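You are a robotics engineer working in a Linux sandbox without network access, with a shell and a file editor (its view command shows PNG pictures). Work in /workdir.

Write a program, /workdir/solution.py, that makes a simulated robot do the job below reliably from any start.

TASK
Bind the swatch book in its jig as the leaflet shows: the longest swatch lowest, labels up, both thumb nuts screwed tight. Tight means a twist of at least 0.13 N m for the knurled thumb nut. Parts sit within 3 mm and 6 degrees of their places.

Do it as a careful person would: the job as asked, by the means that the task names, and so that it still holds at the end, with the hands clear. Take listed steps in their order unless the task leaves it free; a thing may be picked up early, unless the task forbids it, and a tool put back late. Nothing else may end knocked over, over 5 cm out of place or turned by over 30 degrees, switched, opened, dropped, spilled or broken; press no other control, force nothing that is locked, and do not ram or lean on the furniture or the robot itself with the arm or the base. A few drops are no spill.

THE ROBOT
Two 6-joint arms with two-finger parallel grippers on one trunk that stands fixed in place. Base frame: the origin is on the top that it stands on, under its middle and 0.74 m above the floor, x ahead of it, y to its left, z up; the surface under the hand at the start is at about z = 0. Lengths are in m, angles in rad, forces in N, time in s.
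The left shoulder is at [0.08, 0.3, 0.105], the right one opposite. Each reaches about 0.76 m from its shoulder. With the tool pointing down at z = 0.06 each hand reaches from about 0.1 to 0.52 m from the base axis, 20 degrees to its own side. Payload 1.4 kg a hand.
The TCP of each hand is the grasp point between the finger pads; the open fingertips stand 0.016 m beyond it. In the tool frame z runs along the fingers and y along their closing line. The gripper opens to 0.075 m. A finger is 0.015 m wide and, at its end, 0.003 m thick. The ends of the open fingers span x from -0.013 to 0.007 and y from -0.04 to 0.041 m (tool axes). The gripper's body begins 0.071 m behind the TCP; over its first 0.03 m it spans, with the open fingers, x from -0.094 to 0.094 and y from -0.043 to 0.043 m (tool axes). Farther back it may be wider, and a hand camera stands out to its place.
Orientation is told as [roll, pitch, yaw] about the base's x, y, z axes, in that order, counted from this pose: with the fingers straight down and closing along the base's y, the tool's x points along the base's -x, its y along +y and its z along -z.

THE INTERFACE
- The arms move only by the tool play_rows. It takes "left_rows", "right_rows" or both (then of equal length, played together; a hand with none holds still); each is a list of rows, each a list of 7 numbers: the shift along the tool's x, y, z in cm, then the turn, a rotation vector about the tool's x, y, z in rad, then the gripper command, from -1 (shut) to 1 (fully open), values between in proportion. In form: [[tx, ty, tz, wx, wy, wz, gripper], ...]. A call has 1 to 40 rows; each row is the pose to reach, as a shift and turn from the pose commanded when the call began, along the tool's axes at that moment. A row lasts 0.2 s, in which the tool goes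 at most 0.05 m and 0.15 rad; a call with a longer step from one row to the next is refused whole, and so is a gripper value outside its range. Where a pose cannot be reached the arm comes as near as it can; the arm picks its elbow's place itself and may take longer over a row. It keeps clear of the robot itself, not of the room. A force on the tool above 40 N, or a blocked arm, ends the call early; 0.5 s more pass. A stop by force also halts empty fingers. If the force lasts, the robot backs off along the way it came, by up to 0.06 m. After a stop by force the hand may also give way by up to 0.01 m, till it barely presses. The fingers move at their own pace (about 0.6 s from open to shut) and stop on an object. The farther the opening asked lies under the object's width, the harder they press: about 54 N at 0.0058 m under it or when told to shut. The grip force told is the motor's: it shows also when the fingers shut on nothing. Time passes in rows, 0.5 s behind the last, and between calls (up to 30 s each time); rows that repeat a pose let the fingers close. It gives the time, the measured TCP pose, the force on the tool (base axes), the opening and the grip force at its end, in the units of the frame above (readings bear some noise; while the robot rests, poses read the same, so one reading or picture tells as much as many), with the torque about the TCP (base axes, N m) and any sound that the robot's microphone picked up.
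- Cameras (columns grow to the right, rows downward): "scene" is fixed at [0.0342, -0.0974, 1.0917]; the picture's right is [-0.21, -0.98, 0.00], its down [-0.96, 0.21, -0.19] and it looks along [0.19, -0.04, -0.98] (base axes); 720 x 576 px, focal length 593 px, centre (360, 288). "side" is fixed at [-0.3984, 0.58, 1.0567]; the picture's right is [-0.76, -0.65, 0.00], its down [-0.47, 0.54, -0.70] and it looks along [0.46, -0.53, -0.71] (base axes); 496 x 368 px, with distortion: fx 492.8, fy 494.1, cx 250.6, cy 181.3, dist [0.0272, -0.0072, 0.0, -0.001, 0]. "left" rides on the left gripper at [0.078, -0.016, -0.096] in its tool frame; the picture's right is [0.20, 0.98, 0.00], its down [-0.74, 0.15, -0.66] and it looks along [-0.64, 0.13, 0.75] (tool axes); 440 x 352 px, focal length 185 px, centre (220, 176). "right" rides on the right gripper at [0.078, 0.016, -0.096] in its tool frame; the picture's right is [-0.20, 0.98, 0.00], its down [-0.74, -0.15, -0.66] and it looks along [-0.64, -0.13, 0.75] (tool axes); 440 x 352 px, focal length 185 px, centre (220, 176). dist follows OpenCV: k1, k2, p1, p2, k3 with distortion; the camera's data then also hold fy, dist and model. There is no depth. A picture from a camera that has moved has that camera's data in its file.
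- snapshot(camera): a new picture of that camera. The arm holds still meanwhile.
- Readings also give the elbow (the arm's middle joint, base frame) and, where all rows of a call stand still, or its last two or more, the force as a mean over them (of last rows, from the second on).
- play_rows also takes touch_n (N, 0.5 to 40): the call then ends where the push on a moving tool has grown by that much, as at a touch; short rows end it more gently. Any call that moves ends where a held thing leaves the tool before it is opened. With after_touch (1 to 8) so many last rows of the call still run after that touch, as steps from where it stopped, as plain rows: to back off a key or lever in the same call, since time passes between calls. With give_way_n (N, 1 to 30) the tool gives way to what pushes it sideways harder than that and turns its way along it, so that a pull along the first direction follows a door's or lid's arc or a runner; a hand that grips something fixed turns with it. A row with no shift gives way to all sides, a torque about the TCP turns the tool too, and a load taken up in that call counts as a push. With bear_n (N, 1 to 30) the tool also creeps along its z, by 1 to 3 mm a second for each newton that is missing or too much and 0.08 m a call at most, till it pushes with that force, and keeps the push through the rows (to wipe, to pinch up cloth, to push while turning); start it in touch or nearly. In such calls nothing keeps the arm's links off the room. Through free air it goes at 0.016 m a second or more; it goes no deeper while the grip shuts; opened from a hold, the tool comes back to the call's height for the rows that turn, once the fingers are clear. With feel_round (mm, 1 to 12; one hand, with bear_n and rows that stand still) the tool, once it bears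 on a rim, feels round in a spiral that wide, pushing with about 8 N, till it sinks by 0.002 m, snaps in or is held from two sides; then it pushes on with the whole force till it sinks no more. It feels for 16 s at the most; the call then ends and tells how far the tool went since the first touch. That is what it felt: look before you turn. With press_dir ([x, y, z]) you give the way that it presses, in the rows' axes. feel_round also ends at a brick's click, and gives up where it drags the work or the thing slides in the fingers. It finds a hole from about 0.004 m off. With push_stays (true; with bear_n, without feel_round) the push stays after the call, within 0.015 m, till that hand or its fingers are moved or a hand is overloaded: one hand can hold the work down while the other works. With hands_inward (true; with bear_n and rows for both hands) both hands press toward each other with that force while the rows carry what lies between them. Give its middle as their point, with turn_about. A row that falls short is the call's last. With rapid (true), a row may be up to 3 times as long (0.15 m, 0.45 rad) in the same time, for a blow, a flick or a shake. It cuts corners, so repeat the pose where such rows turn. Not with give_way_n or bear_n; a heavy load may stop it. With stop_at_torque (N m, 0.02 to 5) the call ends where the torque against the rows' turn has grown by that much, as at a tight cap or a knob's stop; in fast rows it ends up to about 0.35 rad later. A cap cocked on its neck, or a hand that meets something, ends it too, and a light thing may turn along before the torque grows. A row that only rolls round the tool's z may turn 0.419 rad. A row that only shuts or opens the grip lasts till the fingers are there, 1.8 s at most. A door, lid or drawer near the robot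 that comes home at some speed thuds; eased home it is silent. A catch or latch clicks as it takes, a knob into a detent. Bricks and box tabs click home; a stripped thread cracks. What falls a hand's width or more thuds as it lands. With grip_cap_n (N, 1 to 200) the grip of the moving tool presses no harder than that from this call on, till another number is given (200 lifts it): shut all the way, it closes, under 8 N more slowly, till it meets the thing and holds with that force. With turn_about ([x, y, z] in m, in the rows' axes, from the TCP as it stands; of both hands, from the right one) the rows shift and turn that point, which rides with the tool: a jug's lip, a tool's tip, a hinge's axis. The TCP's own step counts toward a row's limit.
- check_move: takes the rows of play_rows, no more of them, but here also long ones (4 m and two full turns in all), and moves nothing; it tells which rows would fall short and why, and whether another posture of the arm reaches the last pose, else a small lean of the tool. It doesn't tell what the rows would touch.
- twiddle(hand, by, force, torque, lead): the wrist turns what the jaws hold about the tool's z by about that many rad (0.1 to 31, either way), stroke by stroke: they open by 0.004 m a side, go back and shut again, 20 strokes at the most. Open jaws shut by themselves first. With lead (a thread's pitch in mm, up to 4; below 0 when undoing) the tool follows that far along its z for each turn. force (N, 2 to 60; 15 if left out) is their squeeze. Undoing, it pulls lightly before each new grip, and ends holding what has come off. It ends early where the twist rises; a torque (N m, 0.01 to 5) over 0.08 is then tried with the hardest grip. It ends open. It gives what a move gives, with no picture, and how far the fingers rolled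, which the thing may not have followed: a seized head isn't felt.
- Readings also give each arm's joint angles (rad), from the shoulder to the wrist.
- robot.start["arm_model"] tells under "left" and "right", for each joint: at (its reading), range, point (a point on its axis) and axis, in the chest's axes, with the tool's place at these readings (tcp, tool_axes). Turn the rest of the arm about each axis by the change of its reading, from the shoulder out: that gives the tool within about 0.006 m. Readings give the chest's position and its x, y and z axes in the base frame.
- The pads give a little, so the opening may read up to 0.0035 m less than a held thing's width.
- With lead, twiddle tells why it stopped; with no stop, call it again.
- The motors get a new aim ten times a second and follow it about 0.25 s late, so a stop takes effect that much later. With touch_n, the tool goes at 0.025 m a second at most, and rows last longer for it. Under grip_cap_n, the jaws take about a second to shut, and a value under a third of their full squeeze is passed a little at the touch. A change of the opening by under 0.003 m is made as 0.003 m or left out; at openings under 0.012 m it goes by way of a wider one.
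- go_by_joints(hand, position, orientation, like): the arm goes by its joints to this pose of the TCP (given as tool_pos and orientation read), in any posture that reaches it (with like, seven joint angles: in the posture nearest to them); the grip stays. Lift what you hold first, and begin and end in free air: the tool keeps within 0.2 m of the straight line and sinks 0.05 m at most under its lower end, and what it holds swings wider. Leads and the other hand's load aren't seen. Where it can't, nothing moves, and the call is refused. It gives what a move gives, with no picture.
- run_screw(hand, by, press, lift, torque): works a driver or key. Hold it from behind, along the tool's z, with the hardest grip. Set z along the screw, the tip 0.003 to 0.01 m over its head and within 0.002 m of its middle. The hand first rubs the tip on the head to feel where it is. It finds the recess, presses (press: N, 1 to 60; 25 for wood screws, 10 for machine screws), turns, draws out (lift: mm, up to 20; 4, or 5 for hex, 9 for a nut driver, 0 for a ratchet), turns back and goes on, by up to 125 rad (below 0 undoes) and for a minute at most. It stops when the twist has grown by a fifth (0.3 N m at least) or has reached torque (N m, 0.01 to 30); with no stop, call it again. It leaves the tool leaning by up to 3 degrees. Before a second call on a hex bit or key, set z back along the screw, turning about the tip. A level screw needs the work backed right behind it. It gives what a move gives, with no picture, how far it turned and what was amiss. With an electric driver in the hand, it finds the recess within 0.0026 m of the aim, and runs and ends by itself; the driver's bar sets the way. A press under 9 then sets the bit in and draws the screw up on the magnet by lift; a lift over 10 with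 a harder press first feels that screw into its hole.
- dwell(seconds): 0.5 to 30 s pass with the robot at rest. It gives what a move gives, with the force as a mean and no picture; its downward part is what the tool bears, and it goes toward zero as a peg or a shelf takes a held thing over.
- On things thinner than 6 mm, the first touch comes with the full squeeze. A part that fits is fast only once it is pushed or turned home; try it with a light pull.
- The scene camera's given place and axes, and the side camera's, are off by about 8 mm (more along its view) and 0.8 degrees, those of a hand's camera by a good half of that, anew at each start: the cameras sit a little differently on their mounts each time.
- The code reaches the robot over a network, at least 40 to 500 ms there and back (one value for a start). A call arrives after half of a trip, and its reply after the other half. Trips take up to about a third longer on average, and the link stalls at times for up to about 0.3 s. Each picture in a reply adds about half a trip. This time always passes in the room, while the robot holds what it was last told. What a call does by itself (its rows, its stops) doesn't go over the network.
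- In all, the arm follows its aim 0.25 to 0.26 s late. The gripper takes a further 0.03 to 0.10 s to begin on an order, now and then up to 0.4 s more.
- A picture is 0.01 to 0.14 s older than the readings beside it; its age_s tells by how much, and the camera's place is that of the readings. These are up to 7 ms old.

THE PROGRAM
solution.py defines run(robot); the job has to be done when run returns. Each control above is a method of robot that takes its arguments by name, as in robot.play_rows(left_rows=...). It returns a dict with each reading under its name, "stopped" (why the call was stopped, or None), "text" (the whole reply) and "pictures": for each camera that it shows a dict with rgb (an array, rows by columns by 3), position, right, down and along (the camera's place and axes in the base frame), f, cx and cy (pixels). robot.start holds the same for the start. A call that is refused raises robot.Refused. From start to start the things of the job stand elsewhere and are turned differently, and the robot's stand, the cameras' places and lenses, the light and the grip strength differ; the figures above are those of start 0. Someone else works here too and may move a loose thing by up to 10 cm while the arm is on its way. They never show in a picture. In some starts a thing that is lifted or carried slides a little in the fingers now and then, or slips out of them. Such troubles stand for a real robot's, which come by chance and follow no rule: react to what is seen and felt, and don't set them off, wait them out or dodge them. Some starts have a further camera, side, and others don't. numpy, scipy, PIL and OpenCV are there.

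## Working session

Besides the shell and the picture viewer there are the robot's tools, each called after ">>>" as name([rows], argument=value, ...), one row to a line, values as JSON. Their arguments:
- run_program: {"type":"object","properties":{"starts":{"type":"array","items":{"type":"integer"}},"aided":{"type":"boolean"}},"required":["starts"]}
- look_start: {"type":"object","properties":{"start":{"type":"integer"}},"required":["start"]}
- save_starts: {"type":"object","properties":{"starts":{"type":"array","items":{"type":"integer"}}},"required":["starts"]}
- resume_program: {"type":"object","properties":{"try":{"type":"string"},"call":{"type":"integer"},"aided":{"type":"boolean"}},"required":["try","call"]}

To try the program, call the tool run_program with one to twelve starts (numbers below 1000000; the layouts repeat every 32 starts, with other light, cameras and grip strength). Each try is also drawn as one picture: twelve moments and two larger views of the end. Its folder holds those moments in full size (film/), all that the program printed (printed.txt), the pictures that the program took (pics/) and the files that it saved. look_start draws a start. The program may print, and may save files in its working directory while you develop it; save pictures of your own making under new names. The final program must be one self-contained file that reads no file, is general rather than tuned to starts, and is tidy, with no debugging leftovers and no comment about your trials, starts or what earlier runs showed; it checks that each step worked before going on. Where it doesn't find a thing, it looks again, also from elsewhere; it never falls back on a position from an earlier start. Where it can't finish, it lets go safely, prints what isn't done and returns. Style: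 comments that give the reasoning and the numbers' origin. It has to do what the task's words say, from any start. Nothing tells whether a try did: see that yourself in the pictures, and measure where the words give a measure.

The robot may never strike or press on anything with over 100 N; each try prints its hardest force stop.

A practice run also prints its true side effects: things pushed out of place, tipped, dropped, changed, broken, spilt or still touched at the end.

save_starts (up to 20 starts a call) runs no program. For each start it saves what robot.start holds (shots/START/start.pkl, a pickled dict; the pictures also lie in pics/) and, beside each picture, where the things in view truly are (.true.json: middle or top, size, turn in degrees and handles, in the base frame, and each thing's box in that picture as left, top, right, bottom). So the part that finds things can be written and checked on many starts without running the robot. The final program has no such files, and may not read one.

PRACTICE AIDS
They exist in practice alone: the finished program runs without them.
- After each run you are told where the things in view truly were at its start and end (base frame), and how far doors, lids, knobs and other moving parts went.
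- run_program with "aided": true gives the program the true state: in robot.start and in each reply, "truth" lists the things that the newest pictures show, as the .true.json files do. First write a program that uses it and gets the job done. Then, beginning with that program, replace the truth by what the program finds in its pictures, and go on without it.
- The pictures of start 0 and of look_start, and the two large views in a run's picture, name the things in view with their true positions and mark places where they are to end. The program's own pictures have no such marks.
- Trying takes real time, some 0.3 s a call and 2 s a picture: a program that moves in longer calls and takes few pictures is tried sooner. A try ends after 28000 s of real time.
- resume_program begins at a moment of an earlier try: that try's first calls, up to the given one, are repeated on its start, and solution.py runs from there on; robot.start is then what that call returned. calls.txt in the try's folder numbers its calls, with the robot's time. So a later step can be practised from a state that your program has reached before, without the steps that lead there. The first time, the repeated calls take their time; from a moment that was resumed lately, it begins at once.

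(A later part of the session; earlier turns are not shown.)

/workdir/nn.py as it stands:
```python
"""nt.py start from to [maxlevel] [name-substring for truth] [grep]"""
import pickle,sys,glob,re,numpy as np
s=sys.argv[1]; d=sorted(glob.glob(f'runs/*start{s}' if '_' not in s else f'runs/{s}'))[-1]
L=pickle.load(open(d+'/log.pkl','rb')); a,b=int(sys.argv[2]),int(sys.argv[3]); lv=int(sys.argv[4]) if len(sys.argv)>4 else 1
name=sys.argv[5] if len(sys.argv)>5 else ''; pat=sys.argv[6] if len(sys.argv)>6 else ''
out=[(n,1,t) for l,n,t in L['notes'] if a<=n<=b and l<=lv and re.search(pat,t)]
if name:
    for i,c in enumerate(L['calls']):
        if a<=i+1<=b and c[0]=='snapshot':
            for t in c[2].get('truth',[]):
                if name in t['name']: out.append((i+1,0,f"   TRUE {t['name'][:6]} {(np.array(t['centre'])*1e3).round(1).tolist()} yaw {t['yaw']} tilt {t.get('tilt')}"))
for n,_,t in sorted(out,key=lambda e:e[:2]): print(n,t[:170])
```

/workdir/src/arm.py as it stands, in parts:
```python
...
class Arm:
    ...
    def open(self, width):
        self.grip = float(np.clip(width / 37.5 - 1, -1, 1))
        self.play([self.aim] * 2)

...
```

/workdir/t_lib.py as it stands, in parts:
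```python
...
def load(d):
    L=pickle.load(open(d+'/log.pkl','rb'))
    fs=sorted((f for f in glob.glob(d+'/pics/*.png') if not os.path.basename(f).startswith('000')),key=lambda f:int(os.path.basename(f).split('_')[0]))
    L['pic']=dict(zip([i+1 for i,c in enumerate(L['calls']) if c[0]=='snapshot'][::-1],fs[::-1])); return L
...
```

View /workdir/v/a.png

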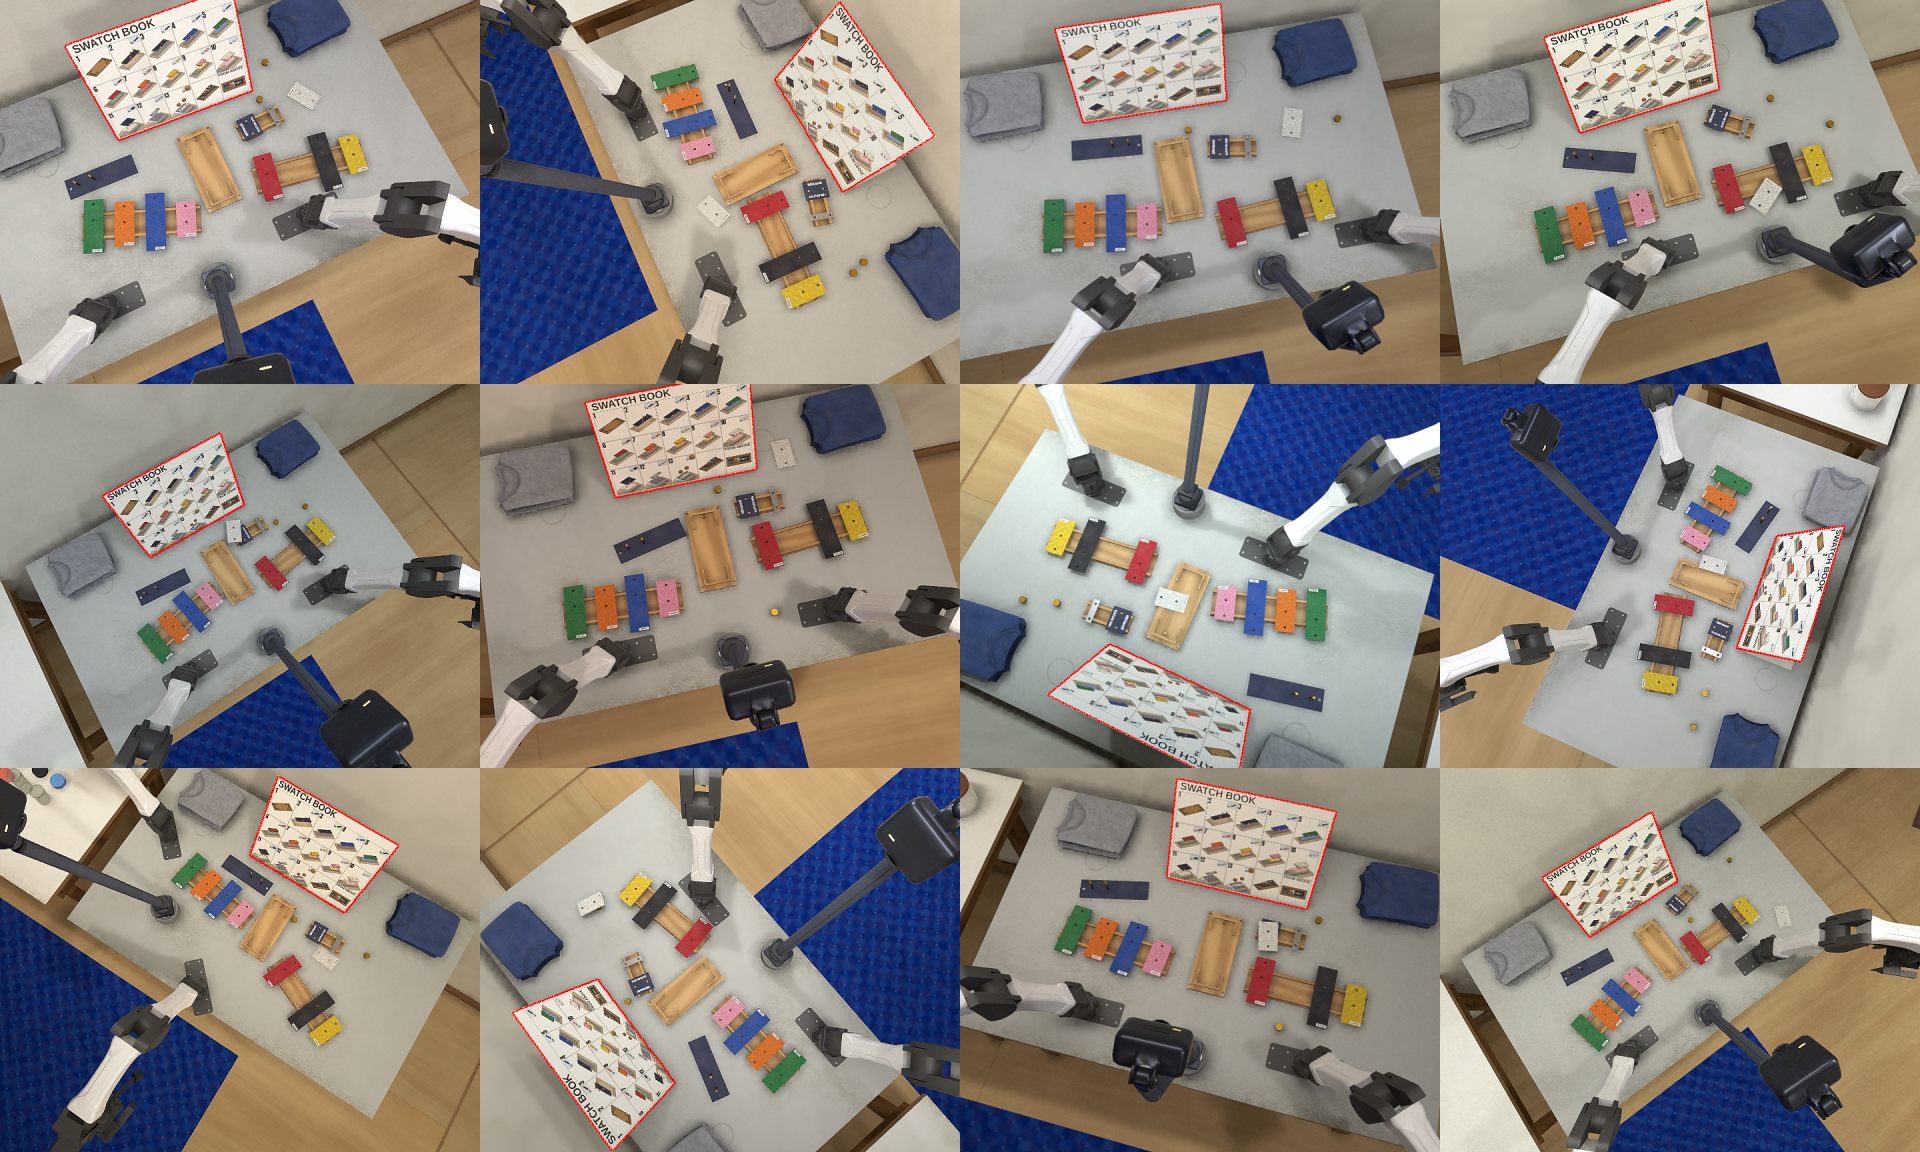

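```bash
cd /workdir && cat t_enter.py; python t_enter.py 019 head,bind | cut -c1-200 | head -90
```

```text
import pickle,sys,glob,re,numpy as np
from math import *
CX={'back':-41.5,'blac':35.5-86,'blue':35.5-80,'gree':35.5-74,'red ':35.5-68,'oran':35.5-62,'yell':35.5-56,'pink':35.5-50,'whit':35.5-44,'head':0,'bind':0}
def nums(t): return [float(x) for x in re.findall(r'-?\d+\.?\d*',t)]
rows=[]
for d in sorted(glob.glob('runs/'+sys.argv[1]+'_*')):
    L=pickle.load(open(d+'/log.pkl','rb')); part=None; boardT=None
    snaps=[(i+1,c[2].get('truth',[])) for i,c in enumerate(L['calls']) if c[0]=='snapshot']
    N=L['notes']
    for k,(l,n,t) in enumerate(N):
        if t.startswith('PICK'): part=t[5:9]; arm='left' if ' left ' in t else 'right'; G=t.split(' G ')[1]
        if t.startswith('  enter'):
            v=nums(t); tr=next(x for m,x in snaps if m>n)
            me=next((x for x in tr if x['name'].startswith(part) and 'leaflet' not in x['name']),None)
            res=next(x[2] for x in N[k:] if x[2].startswith(('MISS','PUT','TROUBLE')))
            bd=[x for m,xs in snaps for x in xs if x['name']=='back board' and m>n and x['centre'][2]<0.0356 and x['centre'][2]>0.034]
            if me is None or not bd: continue
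            b=bd[0]; yaw=radians(round((b['yaw']+90)/45)*45); R=np.array([[cos(yaw),sin(yaw)],[-sin(yaw),cos(yaw)]])
            ref=np.array(b['centre'][:2])*1e3
            off=R@(np.array(me['centre'][:2])*1e3-ref)-[CX[part]+41.5,0]
            rows.append((d[-2:],part,arm,G,v[:2],v[2],v[3:9],off,me['centre'][2]*1e3,me['yaw']-b['yaw'],res[:4],n,nums(res)[-1]))
if __name__=='__main__':
  for r in rows:
    if len(sys.argv)<3 or r[1].strip() in sys.argv[2].split(','):
        print(r[0],r[11],r[1],r[2][0],r[3].replace('flip ','')[:14].ljust(14),'try %4.1f %4.1f'%tuple(r[4]),'depth %4.1f'%r[5],'bel %4.1f %4.1f tilt %4.1f %4.1f yaw %4.1f'%(r[6][0],r[6][1],*r[6][3:6]),'true %4.1f %4.1f z %2.0f yaw %2.0f'%(*r[7],r[8],r[9]),r[10],r[12] if r[10]=='MISS' else '')
64 442 head r 0.00 -0.00 Fal try  0.0  0.0 depth 10.4 bel -1.1 -0.6 tilt -1.3  2.9 yaw -0.2 true -0.5  1.0 z 51 yaw  0 PUT  
64 476 bind r 0.00 -0.00 Fal try  0.0  0.0 depth  2.4 bel -0.5 -0.1 tilt -1.0  1.4 yaw  0.3 true -2.5  1.0 z 62 yaw  0 MISS 2.3
64 484 bind r 0.00 -0.00 Fal try  1.4  0.0 depth  8.7 bel  1.3 -0.2 tilt -1.1  1.8 yaw -0.1 true -0.5  1.0 z 55 yaw  0 PUT  
65 383 head r 0.00 -0.00 Fal try  0.0  0.0 depth  7.2 bel -0.9 -0.8 tilt -1.7  2.2 yaw  0.3 true -0.5 -1.0 z 54 yaw  0 PUT  
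65 414 bind r 0.00 -0.00 Fal try  0.0  0.0 depth  2.4 bel -0.7  0.2 tilt -1.1 -4.0 yaw -0.1 true -0.5  1.0 z 61 yaw  0 MISS 2.7
65 423 bind r 0.00 -0.00 Fal try  1.4  0.0 depth  2.0 bel  1.7 -0.7 tilt -2.4 -0.8 yaw  0.2 true  2.5 -1.0 z 62 yaw  0 MISS 2.0
65 436 bind r 0.00 -0.00 Fal try -1.4  0.0 depth  2.3 bel -1.5 -0.4 tilt -0.9  0.8 yaw  0.2 true -1.5  0.0 z 62 yaw  0 MISS 2.5
65 442 bind r 0.00 -0.00 Fal try  0.7  1.2 depth  6.8 bel  0.4  0.4 tilt -1.9  0.8 yaw  0.2 true -0.5  0.0 z 56 yaw  0 PUT  
66 457 head l 0.00 -0.00 Fal try  0.0  0.0 depth  8.1 bel -1.0  0.5 tilt -0.6  2.4 yaw  0.0 true -0.5  1.0 z 54 yaw  0 PUT  
66 495 bind l 0.00 -0.00 Fal try  0.0  0.0 depth  5.0 bel -0.8  0.3 tilt -0.4 -3.6 yaw -0.1 true -0.5  1.0 z 57 yaw  0 PUT  
68 566 head r -2.1 -10.0 Fal try  0.0  0.0 depth  1.4 bel -0.2 -0.2 tilt -0.8  1.1 yaw -0.0 true -2.5  2.0 z 61 yaw  0 MISS 1.26
68 573 head r -2.1 -10.0 Fal try  1.4  0.0 depth  1.5 bel  0.9 -0.1 tilt -0.3  0.3 yaw -0.1 true -2.5  2.0 z 61 yaw  0 MISS 1.49
68 582 head r -2.1 -10.0 Fal try -1.4  0.0 depth  1.8 bel -1.8  0.3 tilt -0.5 -0.4 yaw  0.3 true -4.5  2.0 z 61 yaw  0 MISS 1.87
68 598 head r -2.1 -10.0 Fal try  0.7  1.2 depth  1.6 bel  0.6  1.0 tilt -1.2  0.3 yaw  0.3 true -2.5  3.0 z 61 yaw  0 MISS 1.9
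68 608 head r -2.1 -10.0 Fal try -0.7 -1.2 depth  2.6 bel -1.3 -1.5 tilt -1.2 -0.2 yaw  0.1 true -5.5  0.0 z 61 yaw  0 MISS 2.5
68 617 head r -2.1 -10.0 Fal try -0.7  1.2 depth  2.1 bel -0.4  1.0 tilt -1.1  0.8 yaw -0.1 true -4.5  2.0 z 61 yaw  0 MISS 2.0
68 627 head r -2.1 -10.0 Fal try  0.7 -1.2 depth  1.9 bel  0.2 -1.0 tilt -1.4 -0.5 yaw  0.1 true -3.5  0.0 z 61 yaw  0 MISS 1.97
68 633 head r -2.1 -10.0 Fal try  2.7  0.0 depth  5.7 bel  2.2 -0.7 tilt -1.8  1.1 yaw -0.1 true -1.5  0.0 z 56 yaw  0 PUT  
68 658 bind r -2.1 -10.0 Fal try  0.0  0.0 depth  7.0 bel  0.3 -0.5 tilt -1.1  1.2 yaw  0.4 true -0.5  1.0 z 54 yaw  1 PUT  
69 510 head r 0.00 -0.00 Fal try  0.0  0.0 depth  1.5 bel -0.5 -0.6 tilt  0.6  1.6 yaw  0.1 true -2.5  2.0 z 61 yaw  0 MISS 1.62
69 522 head r 0.00 -0.00 Fal try  1.4  0.0 depth  2.1 bel  0.2 -1.0 tilt -1.7 -0.9 yaw  0.4 true -1.5  1.0 z 61 yaw  0 MISS 2.1
69 528 head r 0.00 -0.00 Fal try -1.4  0.0 depth  1.8 bel -2.1 -0.4 tilt -0.6  0.2 yaw  0.3 true -3.5  2.0 z 61 yaw  0 MISS 1.81
69 537 head r 0.00 -0.00 Fal try  0.7  1.2 depth  1.9 bel  0.1  1.2 tilt -0.1  0.2 yaw  0.1 true -1.5  3.0 z 61 yaw  0 MISS 1.97
69 544 head r 0.00 -0.00 Fal try -0.7 -1.2 depth  1.7 bel -1.2 -0.9 tilt  0.8  0.1 yaw  0.4 true -2.5  1.0 z 61 yaw  0 MISS 1.74
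69 552 head r 0.00 -0.00 Fal try -0.7  1.2 depth  1.4 bel -0.7  1.5 tilt  0.5  1.2 yaw -0.1 true -2.5  4.0 z 61 yaw  0 MISS 1.49
69 560 head r 0.00 -0.00 Fal try  0.7 -1.2 depth  5.3 bel  0.5 -1.4 tilt -1.4  0.1 yaw -0.1 true -0.5  1.0 z 57 yaw  0 PUT  
69 594 bind r 0.00 -0.00 Fal try  0.0  0.0 depth  5.5 bel -0.5 -0.9 tilt -1.9 -2.6 yaw  0.2 true -0.5  0.0 z 55 yaw  0 PUT  
74 596 head l -2.1 -10.0 Fal try  0.0  0.0 depth  8.1 bel -0.9  0.4 tilt  2.3  2.4 yaw -0.1 true -0.5  0.0 z 53 yaw  0 PUT  
74 660 bind r -4.1 -20.0 Fal try  0.0  0.0 depth -2.1 bel  0.6  3.4 tilt -1.1 -2.2 yaw  0.3 true -0.5  5.0 z 64 yaw  0 MISS -1.32
74 698 bind r -4.1 -20.0 Fal try  1.4  0.0 depth  2.5 bel -5.0  1.9 tilt -1.3  1.0 yaw  0.9 true -8.5  4.0 z 62 yaw  0 MISS 2.6
74 737 bind r -4.1 -20.0 Fal try -1.4  0.0 depth  2.1 bel -4.1  1.9 tilt -2.0 -1.4 yaw  0.7 true -6.5  4.0 z 62 yaw  0 MISS 2.0
74 776 bind r -4.1 -20.0 Fal try  0.7  1.2 depth  1.6 bel -0.4  3.0 tilt -3.6 -2.6 yaw  0.6 true -4.5  5.0 z 61 yaw  0 MISS 1.8
74 814 bind r -4.1 -20.0 Fal try -0.7 -1.2 depth 12.5 bel -42.2 25.4 tilt -2.4  1.1 yaw  9.8 true -45.5 28.0 z 51 yaw  5 PUT  
74 861 bind l 0.00 -0.00 Fal try  0.0  0.0 depth  0.3 bel -0.2 -0.2 tilt -0.5  2.5 yaw -0.0 true -3.5  1.0 z 62 yaw  0 MISS 0.3
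74 870 bind l 0.00 -0.00 Fal try  1.4  0.0 depth  0.6 bel  1.6  0.5 tilt  1.4  0.6 yaw -0.2 true -0.5  2.0 z 62 yaw  0 MISS 0.75
74 880 bind l 0.00 -0.00 Fal try -1.4  0.0 depth  0.8 bel -1.9  0.3 tilt  1.0  1.1 yaw -0.1 true -3.5  2.0 z 62 yaw  0 MISS 0.87
74 893 bind l 0.00 -0.00 Fal try  0.7  1.2 depth  1.2 bel  0.7  1.3 tilt  1.1 -0.9 yaw  0.2 true -2.5  3.0 z 62 yaw  0 MISS 1.22
74 900 bind l 0.00 -0.00 Fal try -0.7 -1.2 depth  1.1 bel -1.0 -1.3 tilt  0.5  1.1 yaw  0.1 true -3.5  1.0 z 62 yaw  0 MISS 1.16
74 907 bind l 0.00 -0.00 Fal try -0.7  1.2 depth  1.1 bel -1.1  2.0 tilt  1.4  0.3 yaw  0.2 true -3.5  4.0 z 62 yaw  0 MISS 1.17
74 913 bind l 0.00 -0.00 Fal try  0.7 -1.2 depth  1.4 bel  0.7 -1.5 tilt  0.2  0.4 yaw -0.0 true -1.5  0.0 z 62 yaw  0 MISS 1.39
74 921 bind l 0.00 -0.00 Fal try  2.7  0.0 depth  6.6 bel  2.3  0.2 tilt  1.7  0.1 yaw -0.2 true -0.5  1.0 z 56 yaw  0 PUT  
75 648 head r -2.1 -10.0 Fal try  0.0  0.0 depth  5.4 bel -0.7 -1.0 tilt -1.5  0.1 yaw  0.1 true -0.5  0.0 z 56 yaw  0 PUT  
75 676 bind r -2.1 -10.0 Fal try  0.0  0.0 depth  6.8 bel -0.4 -1.0 tilt -1.4  1.3 yaw  0.1 true  0.5  0.0 z 55 yaw  0 PUT  
78 558 head r -2.1 -10.0 Fal try  0.0  0.0 depth  6.5 bel -0.7  0.0 tilt -0.0  1.8 yaw  0.3 true -0.5  0.0 z 54 yaw  0 PUT  
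78 595 bind r -4.1 -20.0 Fal try  0.0  0.0 depth  2.3 bel  0.6  0.4 tilt -0.1  0.1 yaw  0.3 true -2.6  0.7 z 62 yaw  0 MISS 2.1
78 606 bind r -4.1 -20.0 Fal try  1.4  0.0 depth  6.3 bel  0.8  0.3 tilt  0.5  1.0 yaw -0.2 true -1.2  0.7 z 56 yaw  0 PUT  
80 548 head r 0.00 -0.00 Fal try  0.0  0.0 depth  5.2 bel -1.0 -0.5 tilt -0.8  1.0 yaw -0.1 true -0.5  0.0 z 57 yaw  0 PUT  
80 575 bind r 0.00 -0.00 Fal try  0.0  0.0 depth  1.1 bel -0.2  0.0 tilt -0.3 -0.4 yaw  0.0 true -1.5  0.0 z 62 yaw  0 MISS 1.2
80 591 bind r 0.00 -0.00 Fal try  1.4  0.0 depth  2.3 bel -0.9 -1.4 tilt -1.3  4.6 yaw -0.1 true -2.5 -1.0 z 62 yaw  0 MISS 2.8
80 598 bind r 0.00 -0.00 Fal try -1.4  0.0 depth  3.7 bel -2.3 -0.5 tilt  0.7  0.1 yaw  0.1 true -4.5  1.0 z 62 yaw  1 MISS 3.5
80 607 bind r 0.00 -0.00 Fal try  0.7  1.2 depth  3.0 bel  0.2  1.6 tilt -0.5  0.3 yaw  0.0 true -0.5  3.0 z 62 yaw  0 MISS 3.0
80 613 bind r 0.00 -0.00 Fal try -0.7 -1.2 depth  2.9 bel -1.2 -1.6 tilt -0.6  0.2 yaw -0.8 true -1.5 -1.0 z 62 yaw  0 MISS 2.6
80 620 bind r 0.00 -0.00 Fal try -0.7  1.2 depth  2.4 bel -1.7  0.6 tilt -0.5  1.9 yaw  0.2 true -1.5  1.0 z 62 yaw  0 MISS 1.52
80 633 bind r 0.00 -0.00 Fal try  0.7 -1.2 depth  7.9 bel -1.0 -1.6 tilt -0.8  6.2 yaw -0.0 true  0.5 -1.0 z 53 yaw  0 PUT  
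87 467 head r -2.1 -10.0 Fal try  0.0  0.0 depth  4.6 bel -0.2 -0.6 tilt -0.9 -0.1 yaw -0.1 true  0.5 -1.0 z 58 yaw  0 PUT  
87 499 bind r -2.1 -10.0 Fal try  0.0  0.0 depth  4.8 bel -0.2 -0.2 tilt -0.9  0.2 yaw  0.2 true -0.5  0.0 z 58 yaw  0 PUT  
90 583 head r 0.00 -0.00 Fal try  0.0  0.0 depth  2.2 bel  0.0  0.6 tilt -0.8  1.1 yaw  0.1 true -0.5  1.0 z 61 yaw  0 MISS 2.1
90 589 head r 0.00 -0.00 Fal try  1.4  0.0 depth  5.7 bel  0.4 -0.3 tilt -0.8  0.5 yaw  0.0 true -0.5  1.0 z 57 yaw  0 PUT  
90 619 bind r 0.00 -0.00 Fal try  0.0  0.0 depth  7.4 bel -0.6 -0.4 tilt -0.7  0.4 yaw  0.2 true -0.5  0.0 z 56 yaw  0 PUT  
```

```bash
cd /workdir && python nn.py 68 535 575 1 | grep -v trim; echo; python nn.py 69 478 512 1 | grep -v trim; echo; python nn.py 74 640 665 2 | cut -c1-175 | head -60
```

```text
538   find header card score 0.80 0.79 agree 0.92 0.92 off [2.2 -0.74 -1.71 0.00 0.56 -0.22]
540   find header card score 0.73 0.70 agree 0.99 0.99 off [1.16 -0.47 -1.28 -0.16 0.24 0.08]
542   find header card score 0.62 0.59 agree 0.99 0.99 off [0.74 -0.14 -0.53 -0.00 -0.19 0.16]
544   find header card score 0.66 0.63 agree 0.94 0.94 off [0.12 -0.16 -0.33 0.08 0.10 -0.10]
545   down, short -0.84
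546   shut 55.0 24.0
547   find header card score 0.62 0.57 agree 0.97 0.97 off [-0.42 -0.07 -0.35 -0.01 0.06 0.57]
547   held [0.83 -0.06 14.7] [0.24 18.5 -0.49] 0.72
552   find header card score 0.60 0.55 agree 0.88 0.88 off [-0.19 0.03 -0.05 0.15 0.22 0.39]
552   held [0.94 -0.05 14.7] [0.15 18.6 -0.68] 1.20
552   find jig score 0.57 0.56 agree 1.00 1.00 off [0.02 0.58 1.47 0.02 0.24 -0.07]
552   jig True 15.0
558   find header card score 0.62 0.59 agree 0.88 0.90 off [-0.22 0.03 0.20 0.12 0.13 0.22]
558   held [0.99 -0.04 14.7] [0.10 18.6 -0.76] 0.45
558   find jig score 0.61 0.60 agree 1.00 1.00 off [-0.04 -0.80 -0.11 -0.04 0.29 -0.14]
558   jig True 7.5
566   enter 0 0 depth 1.36 at [-0.25 -0.19 -1.60 -0.79 1.07 -0.02] F [-4.6 -5.8 2.8]
567   find header card score 0.62 0.57 agree 0.69 0.73 off [-0.49 0.08 0.39 0.14 -0.05 0.54]
567   held [1.11 -0.02 14.6] [0.05 18.6 -0.90] 2.5
567 MISS header card 0 0 1.26
570   find header card score 0.61 0.57 agree 0.82 0.80 off [0.20 0.03 -0.17 -0.00 -0.51 -0.04]
570   held [1.07 -0.01 14.6] [0.05 18.3 -0.89] 1.16
570   find jig score 0.59 0.58 agree 1.00 1.00 off [-0.03 -0.11 -0.07 -0.01 0.31 -0.18]
570   jig True 1.17
573   enter 1.40 0 depth 1.51 at [0.94 -0.14 -1.58 -0.28 0.31 -0.07] F [-6.7 -6.1 2.2]
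574   find header card score 0.61 0.54 agree 0.86 0.83 off [1.73 -0.13 -0.90 -0.22 1.57 -0.55]
574   held [0.72 -0.02 14.7] [0.09 18.9 -0.81] 15.2
574 MISS header card 1.40 0 1.49

480   find jig score 0.68 0.68 agree 0.91 0.91 off [1.00 -0.34 -0.07 -0.21 0.10 -0.20]
480   jig True 5.9
480   posts 0.66 2.6 [0.02 0.77 -0.01 -0.00 0.00 0.19]
482   find jig score 0.70 0.69 agree 0.93 0.93 off [0.15 -0.20 0.61 0.28 0.06 -0.13]
482   jig True 5.5
482   posts 0.60 6.6 [0.05 0.74 -0.01 -0.00 0.00 -0.13]
487   find header card score 0.85 0.85 agree 0.81 0.81 off [1.19 -0.41 -1.58 -0.21 0.55 -0.21]
489   find header card score 0.81 0.79 agree 0.87 0.87 off [0.55 -0.33 -1.06 0.18 0.49 -0.16]
491   find header card score 0.78 0.77 agree 0.88 0.88 off [0.57 -0.18 -1.29 0.43 0.48 -0.13]
493   down, short 0.95
494   shut 55.2 21.4
495   find header card score 0.70 0.66 agree 0.98 0.98 off [0.14 0.07 -0.48 0.11 0.04 -0.93]
495   held [-1.23 0.07 14.5] [-0.52 0.34 0.78] 1.07
500   find header card score 0.63 0.56 agree 0.86 0.81 off [0.74 -0.13 -0.27 -0.27 0.99 -0.56]
500   held [-1.54 0.03 14.6] [-0.37 0.81 1.01] 5.2
500   find jig score 0.58 0.56 agree 1.00 1.00 off [-0.01 -0.00 0.04 0.00 -0.12 0.49]
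500   jig True 3.2
506   find header card score 0.65 0.61 agree 0.79 0.77 off [-0.52 0.04 0.37 0.02 -0.43 0.21]
506   held [-1.39 0.04 14.5] [-0.37 0.66 0.94] 1.55
506   find jig score 0.61 0.60 agree 0.96 0.96 off [-0.03 0.83 -0.15 0.04 0.35 -0.26]
506   jig True 8.0
510   enter 0 0 depth 1.53 at [-0.51 -0.57 -1.90 0.57 1.61 0.06] F [-8.1 -6.6 1.80]
511   find header card score 0.62 0.59 agree 0.81 0.70 off [-0.29 -0.04 0.13 -0.04 -1.12 0.05]
511   held [-1.33 0.03 14.5] [-0.36 0.19 0.92] 2.7
511 MISS header card 0 0 1.62

640    nudge [3.1 -9.2 3.4] came [2.7 1.30 -3.6 9.7 -8.9 3.1] kick [23.8 36.3 18.8]
640   trim [-2.2 -0.75 -2.2 -0.61] h 6.8
641    nudge [-8.9 -7.9 0.00] came [2.7 3.6 -9.0 3.6 -9.4 -0.23] kick [23.6 36.6 30.0]
641   trim [-1.49 -0.47 -1.51 -0.28] h 7.6
642    nudge [-6.2 -6.0 3.5] came [4.0 -2.9 5.2 -6.8 -8.3 2.3] kick [31.6 34.5 19.1]
642   trim [-1.18 0.93 -1.22 1.15] h 7.9
643    nudge [3.0 -9.0 3.4] came [2.8 -2.4 3.6 2.8 -7.1 3.3] kick [15.8 31.3 20.9]
643   trim [-2.1 -0.14 -2.2 0.02] h 8.1
644    nudge [-6.9 -9.8 0.00] came [2.2 3.3 -6.4 -1.26 -8.1 -0.03] kick [30.7 33.9 30.0]
644   trim [-1.01 0.78 -1.07 0.97] h 8.5
645    nudge [2.1 -7.8 3.1] came [3.5 8.9 -39.2 17.7 -7.2 3.6] kick [16.1 36.2 21.0]
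645   trim [-0.25 2.9 -0.33 3.1] h 14.5
646    go [-31.5 -10.4 43.6 -23.1 77.9 -14.8] miss [-0.02 0.07 -1.36 0.63 -1.15 2.9] lead [-33.8 -43.7 13.0 -19.8 31.5 -22.0]
646   trim [-1.54 1.93 -1.54 1.92] h 7.1
647    nudge [4.1 -14.7 -3.0] came [5.9 9.2 -17.5 11.9 -13.7 -0.27] kick [10.0 37.0 30.0]
647   trim [-0.17 0.43 -0.17 0.33] h 7.3
648    nudge [0.00 -1.58 -2.5] came [2.9 -5.8 9.0 -6.5 -1.86 -3.7] kick [38.6 38.3 33.8]
648   trim [-0.79 1.22 -0.80 1.40] h 7.9
649    nudge [4.7 -7.9 5.3] came [6.4 -2.6 5.8 -2.3 -7.1 3.6] kick [10.0 37.9 20.3]
650   find binding strip score 0.84 0.79 agree 0.88 0.88 off [0.06 -0.00 -0.12 -0.05 -0.06 -0.11]
650   held [1.30 -0.07 17.3] [-0.15 34.8 0.26] 0.15
650   find jig score 0.64 0.63 agree 0.73 0.71 off [-0.45 -0.18 -0.04 -0.09 0.35 0.02]
650   jig True 2.3
650   trim [-2.4 2.1 -2.4 2.4] h 7.8
651    nudge [4.3 -16.0 4.1] came [4.0 4.4 -9.5 10.5 -13.9 7.0] kick [18.0 39.1 22.7]
651   trim [-2.8 0.98 -2.8 1.09] h 8.2
652    nudge [-5.3 -15.7 -0.00] came [2.3 -1.44 -8.6 -1.74 -15.7 0.15] kick [38.6 42.0 32.1]
652   trim [-0.17 1.75 -0.21 1.83] h 11.4
653    nudge [7.1 -6.4 0.00] came [4.3 2.8 -5.5 6.9 -8.9 0.15] kick [10.0 41.9 32.1]
653   trim [-1.19 1.17 -1.23 1.38] h 11.8
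654    nudge [1.68 -9.7 3.0] came [3.8 4.9 -13.6 4.9 -10.1 1.13] kick [10.3 38.3 18.6]
654   trim [-0.63 2.1 -0.70 2.4] h 13.1
655    go [-29.8 -11.4 40.9 -24.0 73.1 -11.5] miss [2.0 0.77 -4.5 3.6 -0.23 3.5] lead [-33.8 -43.7 14.0 -20.3 32.3 -24.0]
655   trim [-2.6 2.5 -2.6 2.6] h 7.5
656    nudge [3.5 -16.0 -2.5] came [5.5 7.4 -13.5 5.6 -14.8 -2.1] kick [10.0 37.8 32.1]
656   trim [-0.50 1.39 -0.51 1.44] h 7.6
657    nudge [3.2 -6.6 -0.00] came [0.95 -0.32 0.75 2.9 -7.6 -0.18] kick [10.0 39.4 32.7]
657   trim [-0.14 0.14 -0.15 0.17] h 7.7
658   find binding strip score 0.84 0.80 agree 0.92 0.92 off [0.04 -0.03 -0.05 -0.12 0.01 0.01]
658   held [1.30 -0.07 17.3] [-0.12 34.9 0.24] 0.08
658   find jig score 0.60 0.59 agree 0.73 0.73 off [0.17 0.32 0.50 0.07 0.51 0.03]
658   jig True 4.4
659    go [0.00 31.2 0.00 0.00 0.00 0.00] miss [2.4 -4.9 -27.6 11.2 -1.74 -0.26] lead [-16.6 8.5 -2.3 -3.5 12.4 -10.7]
660    go [0.00 25.6 0.00 0.00 0.00 0.00] miss [1.12 -20.3 -8.9 1.33 -0.59 0.20] lead [-16.6 8.5 -2.3 -3.5 12.4 -10.7]
660   enter 0 0 depth -2.1 at [0.61 3.4 1.63 -1.11 -2.2 0.35] F [-6.4 -12.3 1.00]
661   find binding strip score 0.84 0.79 agree 0.90 0.90 off [1.14 -0.11 -0.91 -0.10 3.6 0.13]
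661   slid 42.9
661   held [0.75 -0.12 18.2] [-0.10 38.6 0.14] 1.00
661 MISS binding strip 0 0 -1.32
662    go [0.00 -11.9 0.00 0.00 0.00 0.00] miss [5.5 7.9 -1.89 -3.9 2.5 -0.09] lead [-16.6 -44.3 -2.3 -3.5 12.4 -10.7]
663    go [-6.6 -82.8 143.6 -82.3 -7.4 1.87] miss [0.27 24.1 11.0 -27.3 7.2 7.5] lead [-35.2 -44.3 17.1 -22.8 -7.6 5.1]
664   find binding strip score 0.86 0.79 agree 0.92 0.92 off [1.09 -0.15 -0.57 -0.14 -0.60 0.22]
664   held [0.40 -0.18 18.6] [-0.08 38.4 0.06] 0.84
664   find jig score 0.62 0.60 agree 0.68 0.68 off [1.01 -0.53 -0.10 0.19 -0.44 0.23]
664   jig True 9.2
664   trim [-0.65 7.3 -0.65 7.5] h -7.2
665    go [0.00 -29.4 0.00 0.00 0.00 0.00] miss [6.4 30.7 -7.6 3.8 1.19 0.13] lead [-16.7 -45.0 -6.2 6.1 8.9 -12.2]
665   trim [-0.99 7.5 -0.99 7.8] h -6.0
```

```bash
cd /workdir && python t_enter.py 019 back | cut -c1-200; grep -h "in place back" runs/019_*/notes.txt; python - <<'E'
import pickle,glob
for d in sorted(glob.glob('/workdir/runs/019_*')):
    L=pickle.load(open(d+'/log.pkl','rb'))
    for l,n,t in L['notes']:
        if 'in place back' in t:
            b=[x for x in L['calls'][n-1][2]['truth'] if x['name']=='back board'][0]; print(d[-2:],b['centre'],b['tilt'],end='; ')
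E
```

```text
64 44 back l -42.1 -10.0 Fa try  0.0  0.0 depth  0.7 bel -0.3  0.7 tilt  0.6 -0.5 yaw -0.1 true  0.0  0.0 z 42 yaw  0 MISS 0.71
64 52 back l -42.1 -10.0 Fa try  1.4  0.0 depth  4.9 bel  1.2  0.5 tilt  1.2  0.0 yaw  0.1 true  2.0  0.0 z 37 yaw  0 PUT  
65 47 back l -40.0 -0.00 Fa try  0.0  0.0 depth  5.7 bel -0.9  0.8 tilt  1.4  0.8 yaw -0.1 true  0.0  0.0 z 36 yaw  0 PUT  
66 45 back l -40.0 -0.00 Fa try  0.0  0.0 depth  4.1 bel  0.4 -0.0 tilt  0.0  2.5 yaw -0.1 true  0.0  1.0 z 36 yaw  0 PUT  
67 41 back l -40.0 -0.00 Fa try  0.0  0.0 depth  5.3 bel -0.2  0.1 tilt  1.2  1.6 yaw  0.1 true  0.0  0.0 z 35 yaw  0 PUT  
68 42 back l -40.0 -0.00 Fa try  0.0  0.0 depth -0.1 bel  0.2 -0.0 tilt  0.5  0.5 yaw  0.0 true -2.0 -1.0 z 42 yaw  0 MISS 0.18
68 53 back l -40.0 -0.00 Fa try  1.4  0.0 depth  5.0 bel  1.3  0.1 tilt  1.1 -0.1 yaw -0.2 true -1.0  0.0 z 36 yaw  0 MISS 2.7
68 71 back l -40.0 -0.00 Fa try -1.4  0.0 depth -3.5 bel -0.9 -1.6 tilt -0.2  3.8 yaw -0.2 true -3.0 -2.0 z 42 yaw  0 MISS -1.72
68 90 back l -40.0 -0.00 Fa try  0.7  1.2 depth  1.2 bel  0.3  1.6 tilt  0.7 -0.2 yaw  0.0 true  1.0  0.0 z 40 yaw  0 MISS -2.2
68 104 back l -40.0 -0.00 Fa try -0.7 -1.2 depth  0.3 bel -0.7 -1.4 tilt  1.6  0.1 yaw  0.0 true -1.0 -2.0 z 42 yaw  0 MISS 0.17
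68 111 back l -40.0 -0.00 Fa try -0.7  1.2 depth  0.1 bel -0.5  0.7 tilt  0.2 -0.3 yaw  0.1 true -2.0  1.0 z 42 yaw  0 MISS -0.11
68 119 back l -40.0 -0.00 Fa try  0.7 -1.2 depth -0.2 bel  0.0 -0.8 tilt  0.7  0.9 yaw  0.1 true -1.0 -2.0 z 42 yaw  0 MISS 0.81
68 129 back l -40.0 -0.00 Fa try  2.7  0.0 depth  6.3 bel  1.5  1.4 tilt  2.1 -0.2 yaw -0.1 true  0.0  0.0 z 35 yaw  0 PUT  
69 48 back l -17.9 10.0 Fal try  0.0  0.0 depth  6.2 bel -0.8  1.2 tilt  1.5  0.8 yaw  0.0 true  0.0  0.0 z 35 yaw  0 PUT  
74 91 back l -40.0 -0.00 Fa try  0.0  0.0 depth  4.0 bel  0.3 -0.2 tilt  0.4  2.0 yaw -0.3 true  0.0  0.0 z 36 yaw  0 MISS 4.0
74 101 back l -40.0 -0.00 Fa try  1.4  0.0 depth  4.7 bel  1.0  0.6 tilt  1.0  0.8 yaw -0.1 true  0.0  0.0 z 36 yaw  0 PUT  
75 80 back l -40.0 -0.00 Fa try  0.0  0.0 depth  4.5 bel -1.1  0.7 tilt  1.8  1.2 yaw  0.1 true -2.0 -1.0 z 36 yaw  0 MISS 4.0
75 93 back l -40.0 -0.00 Fa try  1.4  0.0 depth  4.7 bel  0.3  1.2 tilt  2.9  1.4 yaw  0.2 true -1.0 -1.0 z 36 yaw  0 MISS 3.5
75 103 back l -40.0 -0.00 Fa try -1.4  0.0 depth  4.3 bel -2.1  0.8 tilt  1.6  1.2 yaw -0.3 true -2.0 -1.0 z 36 yaw  0 MISS 3.8
75 112 back l -40.0 -0.00 Fa try  0.7  1.2 depth  2.2 bel  0.2  1.5 tilt  1.1  4.4 yaw  0.1 true  0.0  0.0 z 35 yaw  0 MISS 3.1
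75 119 back l -40.0 -0.00 Fa try -0.7 -1.2 depth  2.8 bel -2.0  0.3 tilt  1.7  3.1 yaw -0.1 true  0.0  0.0 z 35 yaw  0 MISS 2.8
75 130 back l -40.0 -0.00 Fa try -0.7  1.2 depth -0.5 bel -1.0  0.9 tilt -0.2 -1.1 yaw -0.2 true  0.0  1.0 z 42 yaw  0 MISS -0.4
75 140 back l -40.0 -0.00 Fa try  0.7 -1.2 depth -0.3 bel  1.0 -1.5 tilt  0.4  0.1 yaw  0.1 true  2.0 -2.0 z 42 yaw  0 MISS -0.48
75 147 back l -40.0 -0.00 Fa try  2.7  0.0 depth  2.2 bel  2.4  0.2 tilt  0.7 -0.1 yaw  0.1 true  2.0  0.0 z 40 yaw  0 MISS -1.29
75 156 back l -40.0 -0.00 Fa try -2.7  0.0 depth -0.5 bel -2.2 -0.6 tilt -0.1  0.2 yaw -0.0 true -2.0 -1.0 z 42 yaw  0 MISS -0.74
75 207 back l -22.1 -10.0 Fa try  0.0  0.0 depth  6.2 bel -0.6  0.5 tilt  0.4  0.6 yaw  0.1 true  0.0  0.0 z 35 yaw  0 PUT  
78 42 back r -40.0 -0.00 Fa try  0.0  0.0 depth  2.5 bel -0.6 -0.2 tilt -0.1  1.1 yaw  0.3 true  0.7 -0.7 z 38 yaw  0 MISS 1.44
78 49 back r -40.0 -0.00 Fa try  1.4  0.0 depth -2.1 bel  1.4  0.3 tilt -0.0  2.4 yaw -0.1 true  2.1  0.7 z 42 yaw  0 MISS -1.01
78 61 back r -40.0 -0.00 Fa try -1.4  0.0 depth  2.6 bel -1.8  0.2 tilt -0.3  1.3 yaw  0.2 true  0.0  0.0 z 38 yaw  0 MISS 2.1
78 73 back r -40.0 -0.00 Fa try  0.7  1.2 depth -3.0 bel  1.0  1.6 tilt  0.8  2.4 yaw  0.2 true  2.1  2.1 z 42 yaw  0 MISS -2.3
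78 85 back r -40.0 -0.00 Fa try -0.7 -1.2 depth  0.6 bel -1.4 -0.7 tilt  0.5  2.6 yaw -0.0 true  0.7 -0.7 z 39 yaw  0 MISS 0.37
78 95 back r -40.0 -0.00 Fa try -0.7  1.2 depth  2.7 bel -1.3  1.2 tilt  0.1  2.4 yaw  0.1 true  0.0  0.0 z 37 yaw  0 MISS 2.7
78 102 back r -40.0 -0.00 Fa try  0.7 -1.2 depth  2.1 bel -0.9 -0.8 tilt -0.5  1.3 yaw  0.1 true  0.7 -0.7 z 39 yaw  0 MISS 1.29
78 110 back r -40.0 -0.00 Fa try  2.7  0.0 depth -0.3 bel  3.3 -0.1 tilt -0.0  1.8 yaw -0.1 true  3.5 -0.7 z 40 yaw  0 MISS -1.96
78 121 back r -40.0 -0.00 Fa try -2.7  0.0 depth -1.0 bel -2.4 -0.0 tilt  0.3 -0.5 yaw -0.1 true -2.8 -0.0 z 42 yaw  0 MISS -1.34
78 164 back r -22.1 -10.0 Fa try  0.0  0.0 depth  3.7 bel -0.3  0.0 tilt  0.3  1.2 yaw  0.1 true  0.0  0.0 z 37 yaw  0 MISS 3.2
78 172 back r -22.1 -10.0 Fa try  1.4  0.0 depth  3.7 bel  0.2  0.3 tilt  0.6  2.2 yaw  0.1 true  0.0  0.0 z 35 yaw  0 MISS 3.7
78 179 back r -22.1 -10.0 Fa try -1.4  0.0 depth  4.2 bel -1.0 -0.1 tilt  0.6 -1.8 yaw  0.1 true  0.0  0.0 z 36 yaw  0 PUT  
80 88 back l -42.1 -10.0 Tr try  0.0  0.0 depth  0.9 bel -0.3  0.1 tilt -0.2  0.6 yaw  0.0 true  0.0 -1.0 z 41 yaw  0 MISS 1.03
80 99 back l -42.1 -10.0 Tr try  1.4  0.0 depth  5.0 bel  0.8  0.7 tilt  1.0 -0.0 yaw  0.0 true  1.0  0.0 z 37 yaw  0 PUT  
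87 44 back l -40.0 -0.00 Fa try  0.0  0.0 depth  0.8 bel -0.4 -0.1 tilt  0.3  0.1 yaw -0.1 true  0.0  0.0 z 42 yaw  0 MISS 0.76
87 53 back l -40.0 -0.00 Fa try  1.4  0.0 depth  7.1 bel  0.4  1.0 tilt  1.6  0.3 yaw  0.0 true  0.0  0.0 z 35 yaw  0 PUT  
90 47 back l -40.0 -0.00 Fa try  0.0  0.0 depth  1.5 bel  0.4 -0.6 tilt  0.6 -0.3 yaw -0.1 true  0.0  0.0 z 35 yaw  0 MISS 1.49
90 53 back l -40.0 -0.00 Fa try  1.4  0.0 depth  6.0 bel  0.4  0.6 tilt  1.6  0.6 yaw -0.2 true  0.0  0.0 z 35 yaw  0 PUT  
1 59   in place back board 0 off [1.37 0.50 -0.67 -0.04 0.64 0.11]
1 54   in place back board 0 off [0.11 -0.36 -0.47 -0.52 0.48 -0.12]
1 52   in place back board 0 off [2.0 -0.57 -0.62 -0.59 0.98 -0.07]
1 48   in place back board 0 off [0.72 -0.17 -0.40 -0.42 0.50 0.19]
1 136   in place back board 0 off [1.57 -0.06 -0.29 -0.26 0.63 -0.24]
1 55   in place back board 0 off [0.23 0.62 -0.80 -0.47 1.09 0.15]
1 108   in place back board 0 off [0.78 0.29 0.29 0.36 -1.62 -0.00]
1 214   in place back board 0 off [-0.15 -0.28 -0.21 0.39 0.75 0.16]
1 186   in place back board 0 off [2.3 -0.04 1.64 1.38 -1.11 0.13]
1 106   in place back board 0 off [0.05 0.86 0.23 -0.14 1.60 -0.16]
1 60   in place back board 0 off [0.63 -0.19 -0.44 -1.30 0.26 -0.15]
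1 60   in place back board 0 off [-1.06 0.06 0.63 -0.66 -0.72 -0.59]
64 [0.3, -0.1, 0.035] 0; 65 [0.3, -0.05, 0.035] 0; 66 [0.3, 0.199, 0.035] 0; 67 [0.3, 0.2, 0.035] 0; 68 [0.3, 0.0, 0.035] 0; 69 [0.3, 0.0, 0.035] 0; 74 [0.301, 0.1, 0.035] 0; 75 [0.301, 0.0, 0.035] 0; 78 [0.354, -0.141, 0.035] 0; 80 [0.3, -0.099, 0.035] 0; 87 [0.3, 0.0, 0.035] 0; 90 [0.3, 0.0, 0.035] 0; 
```

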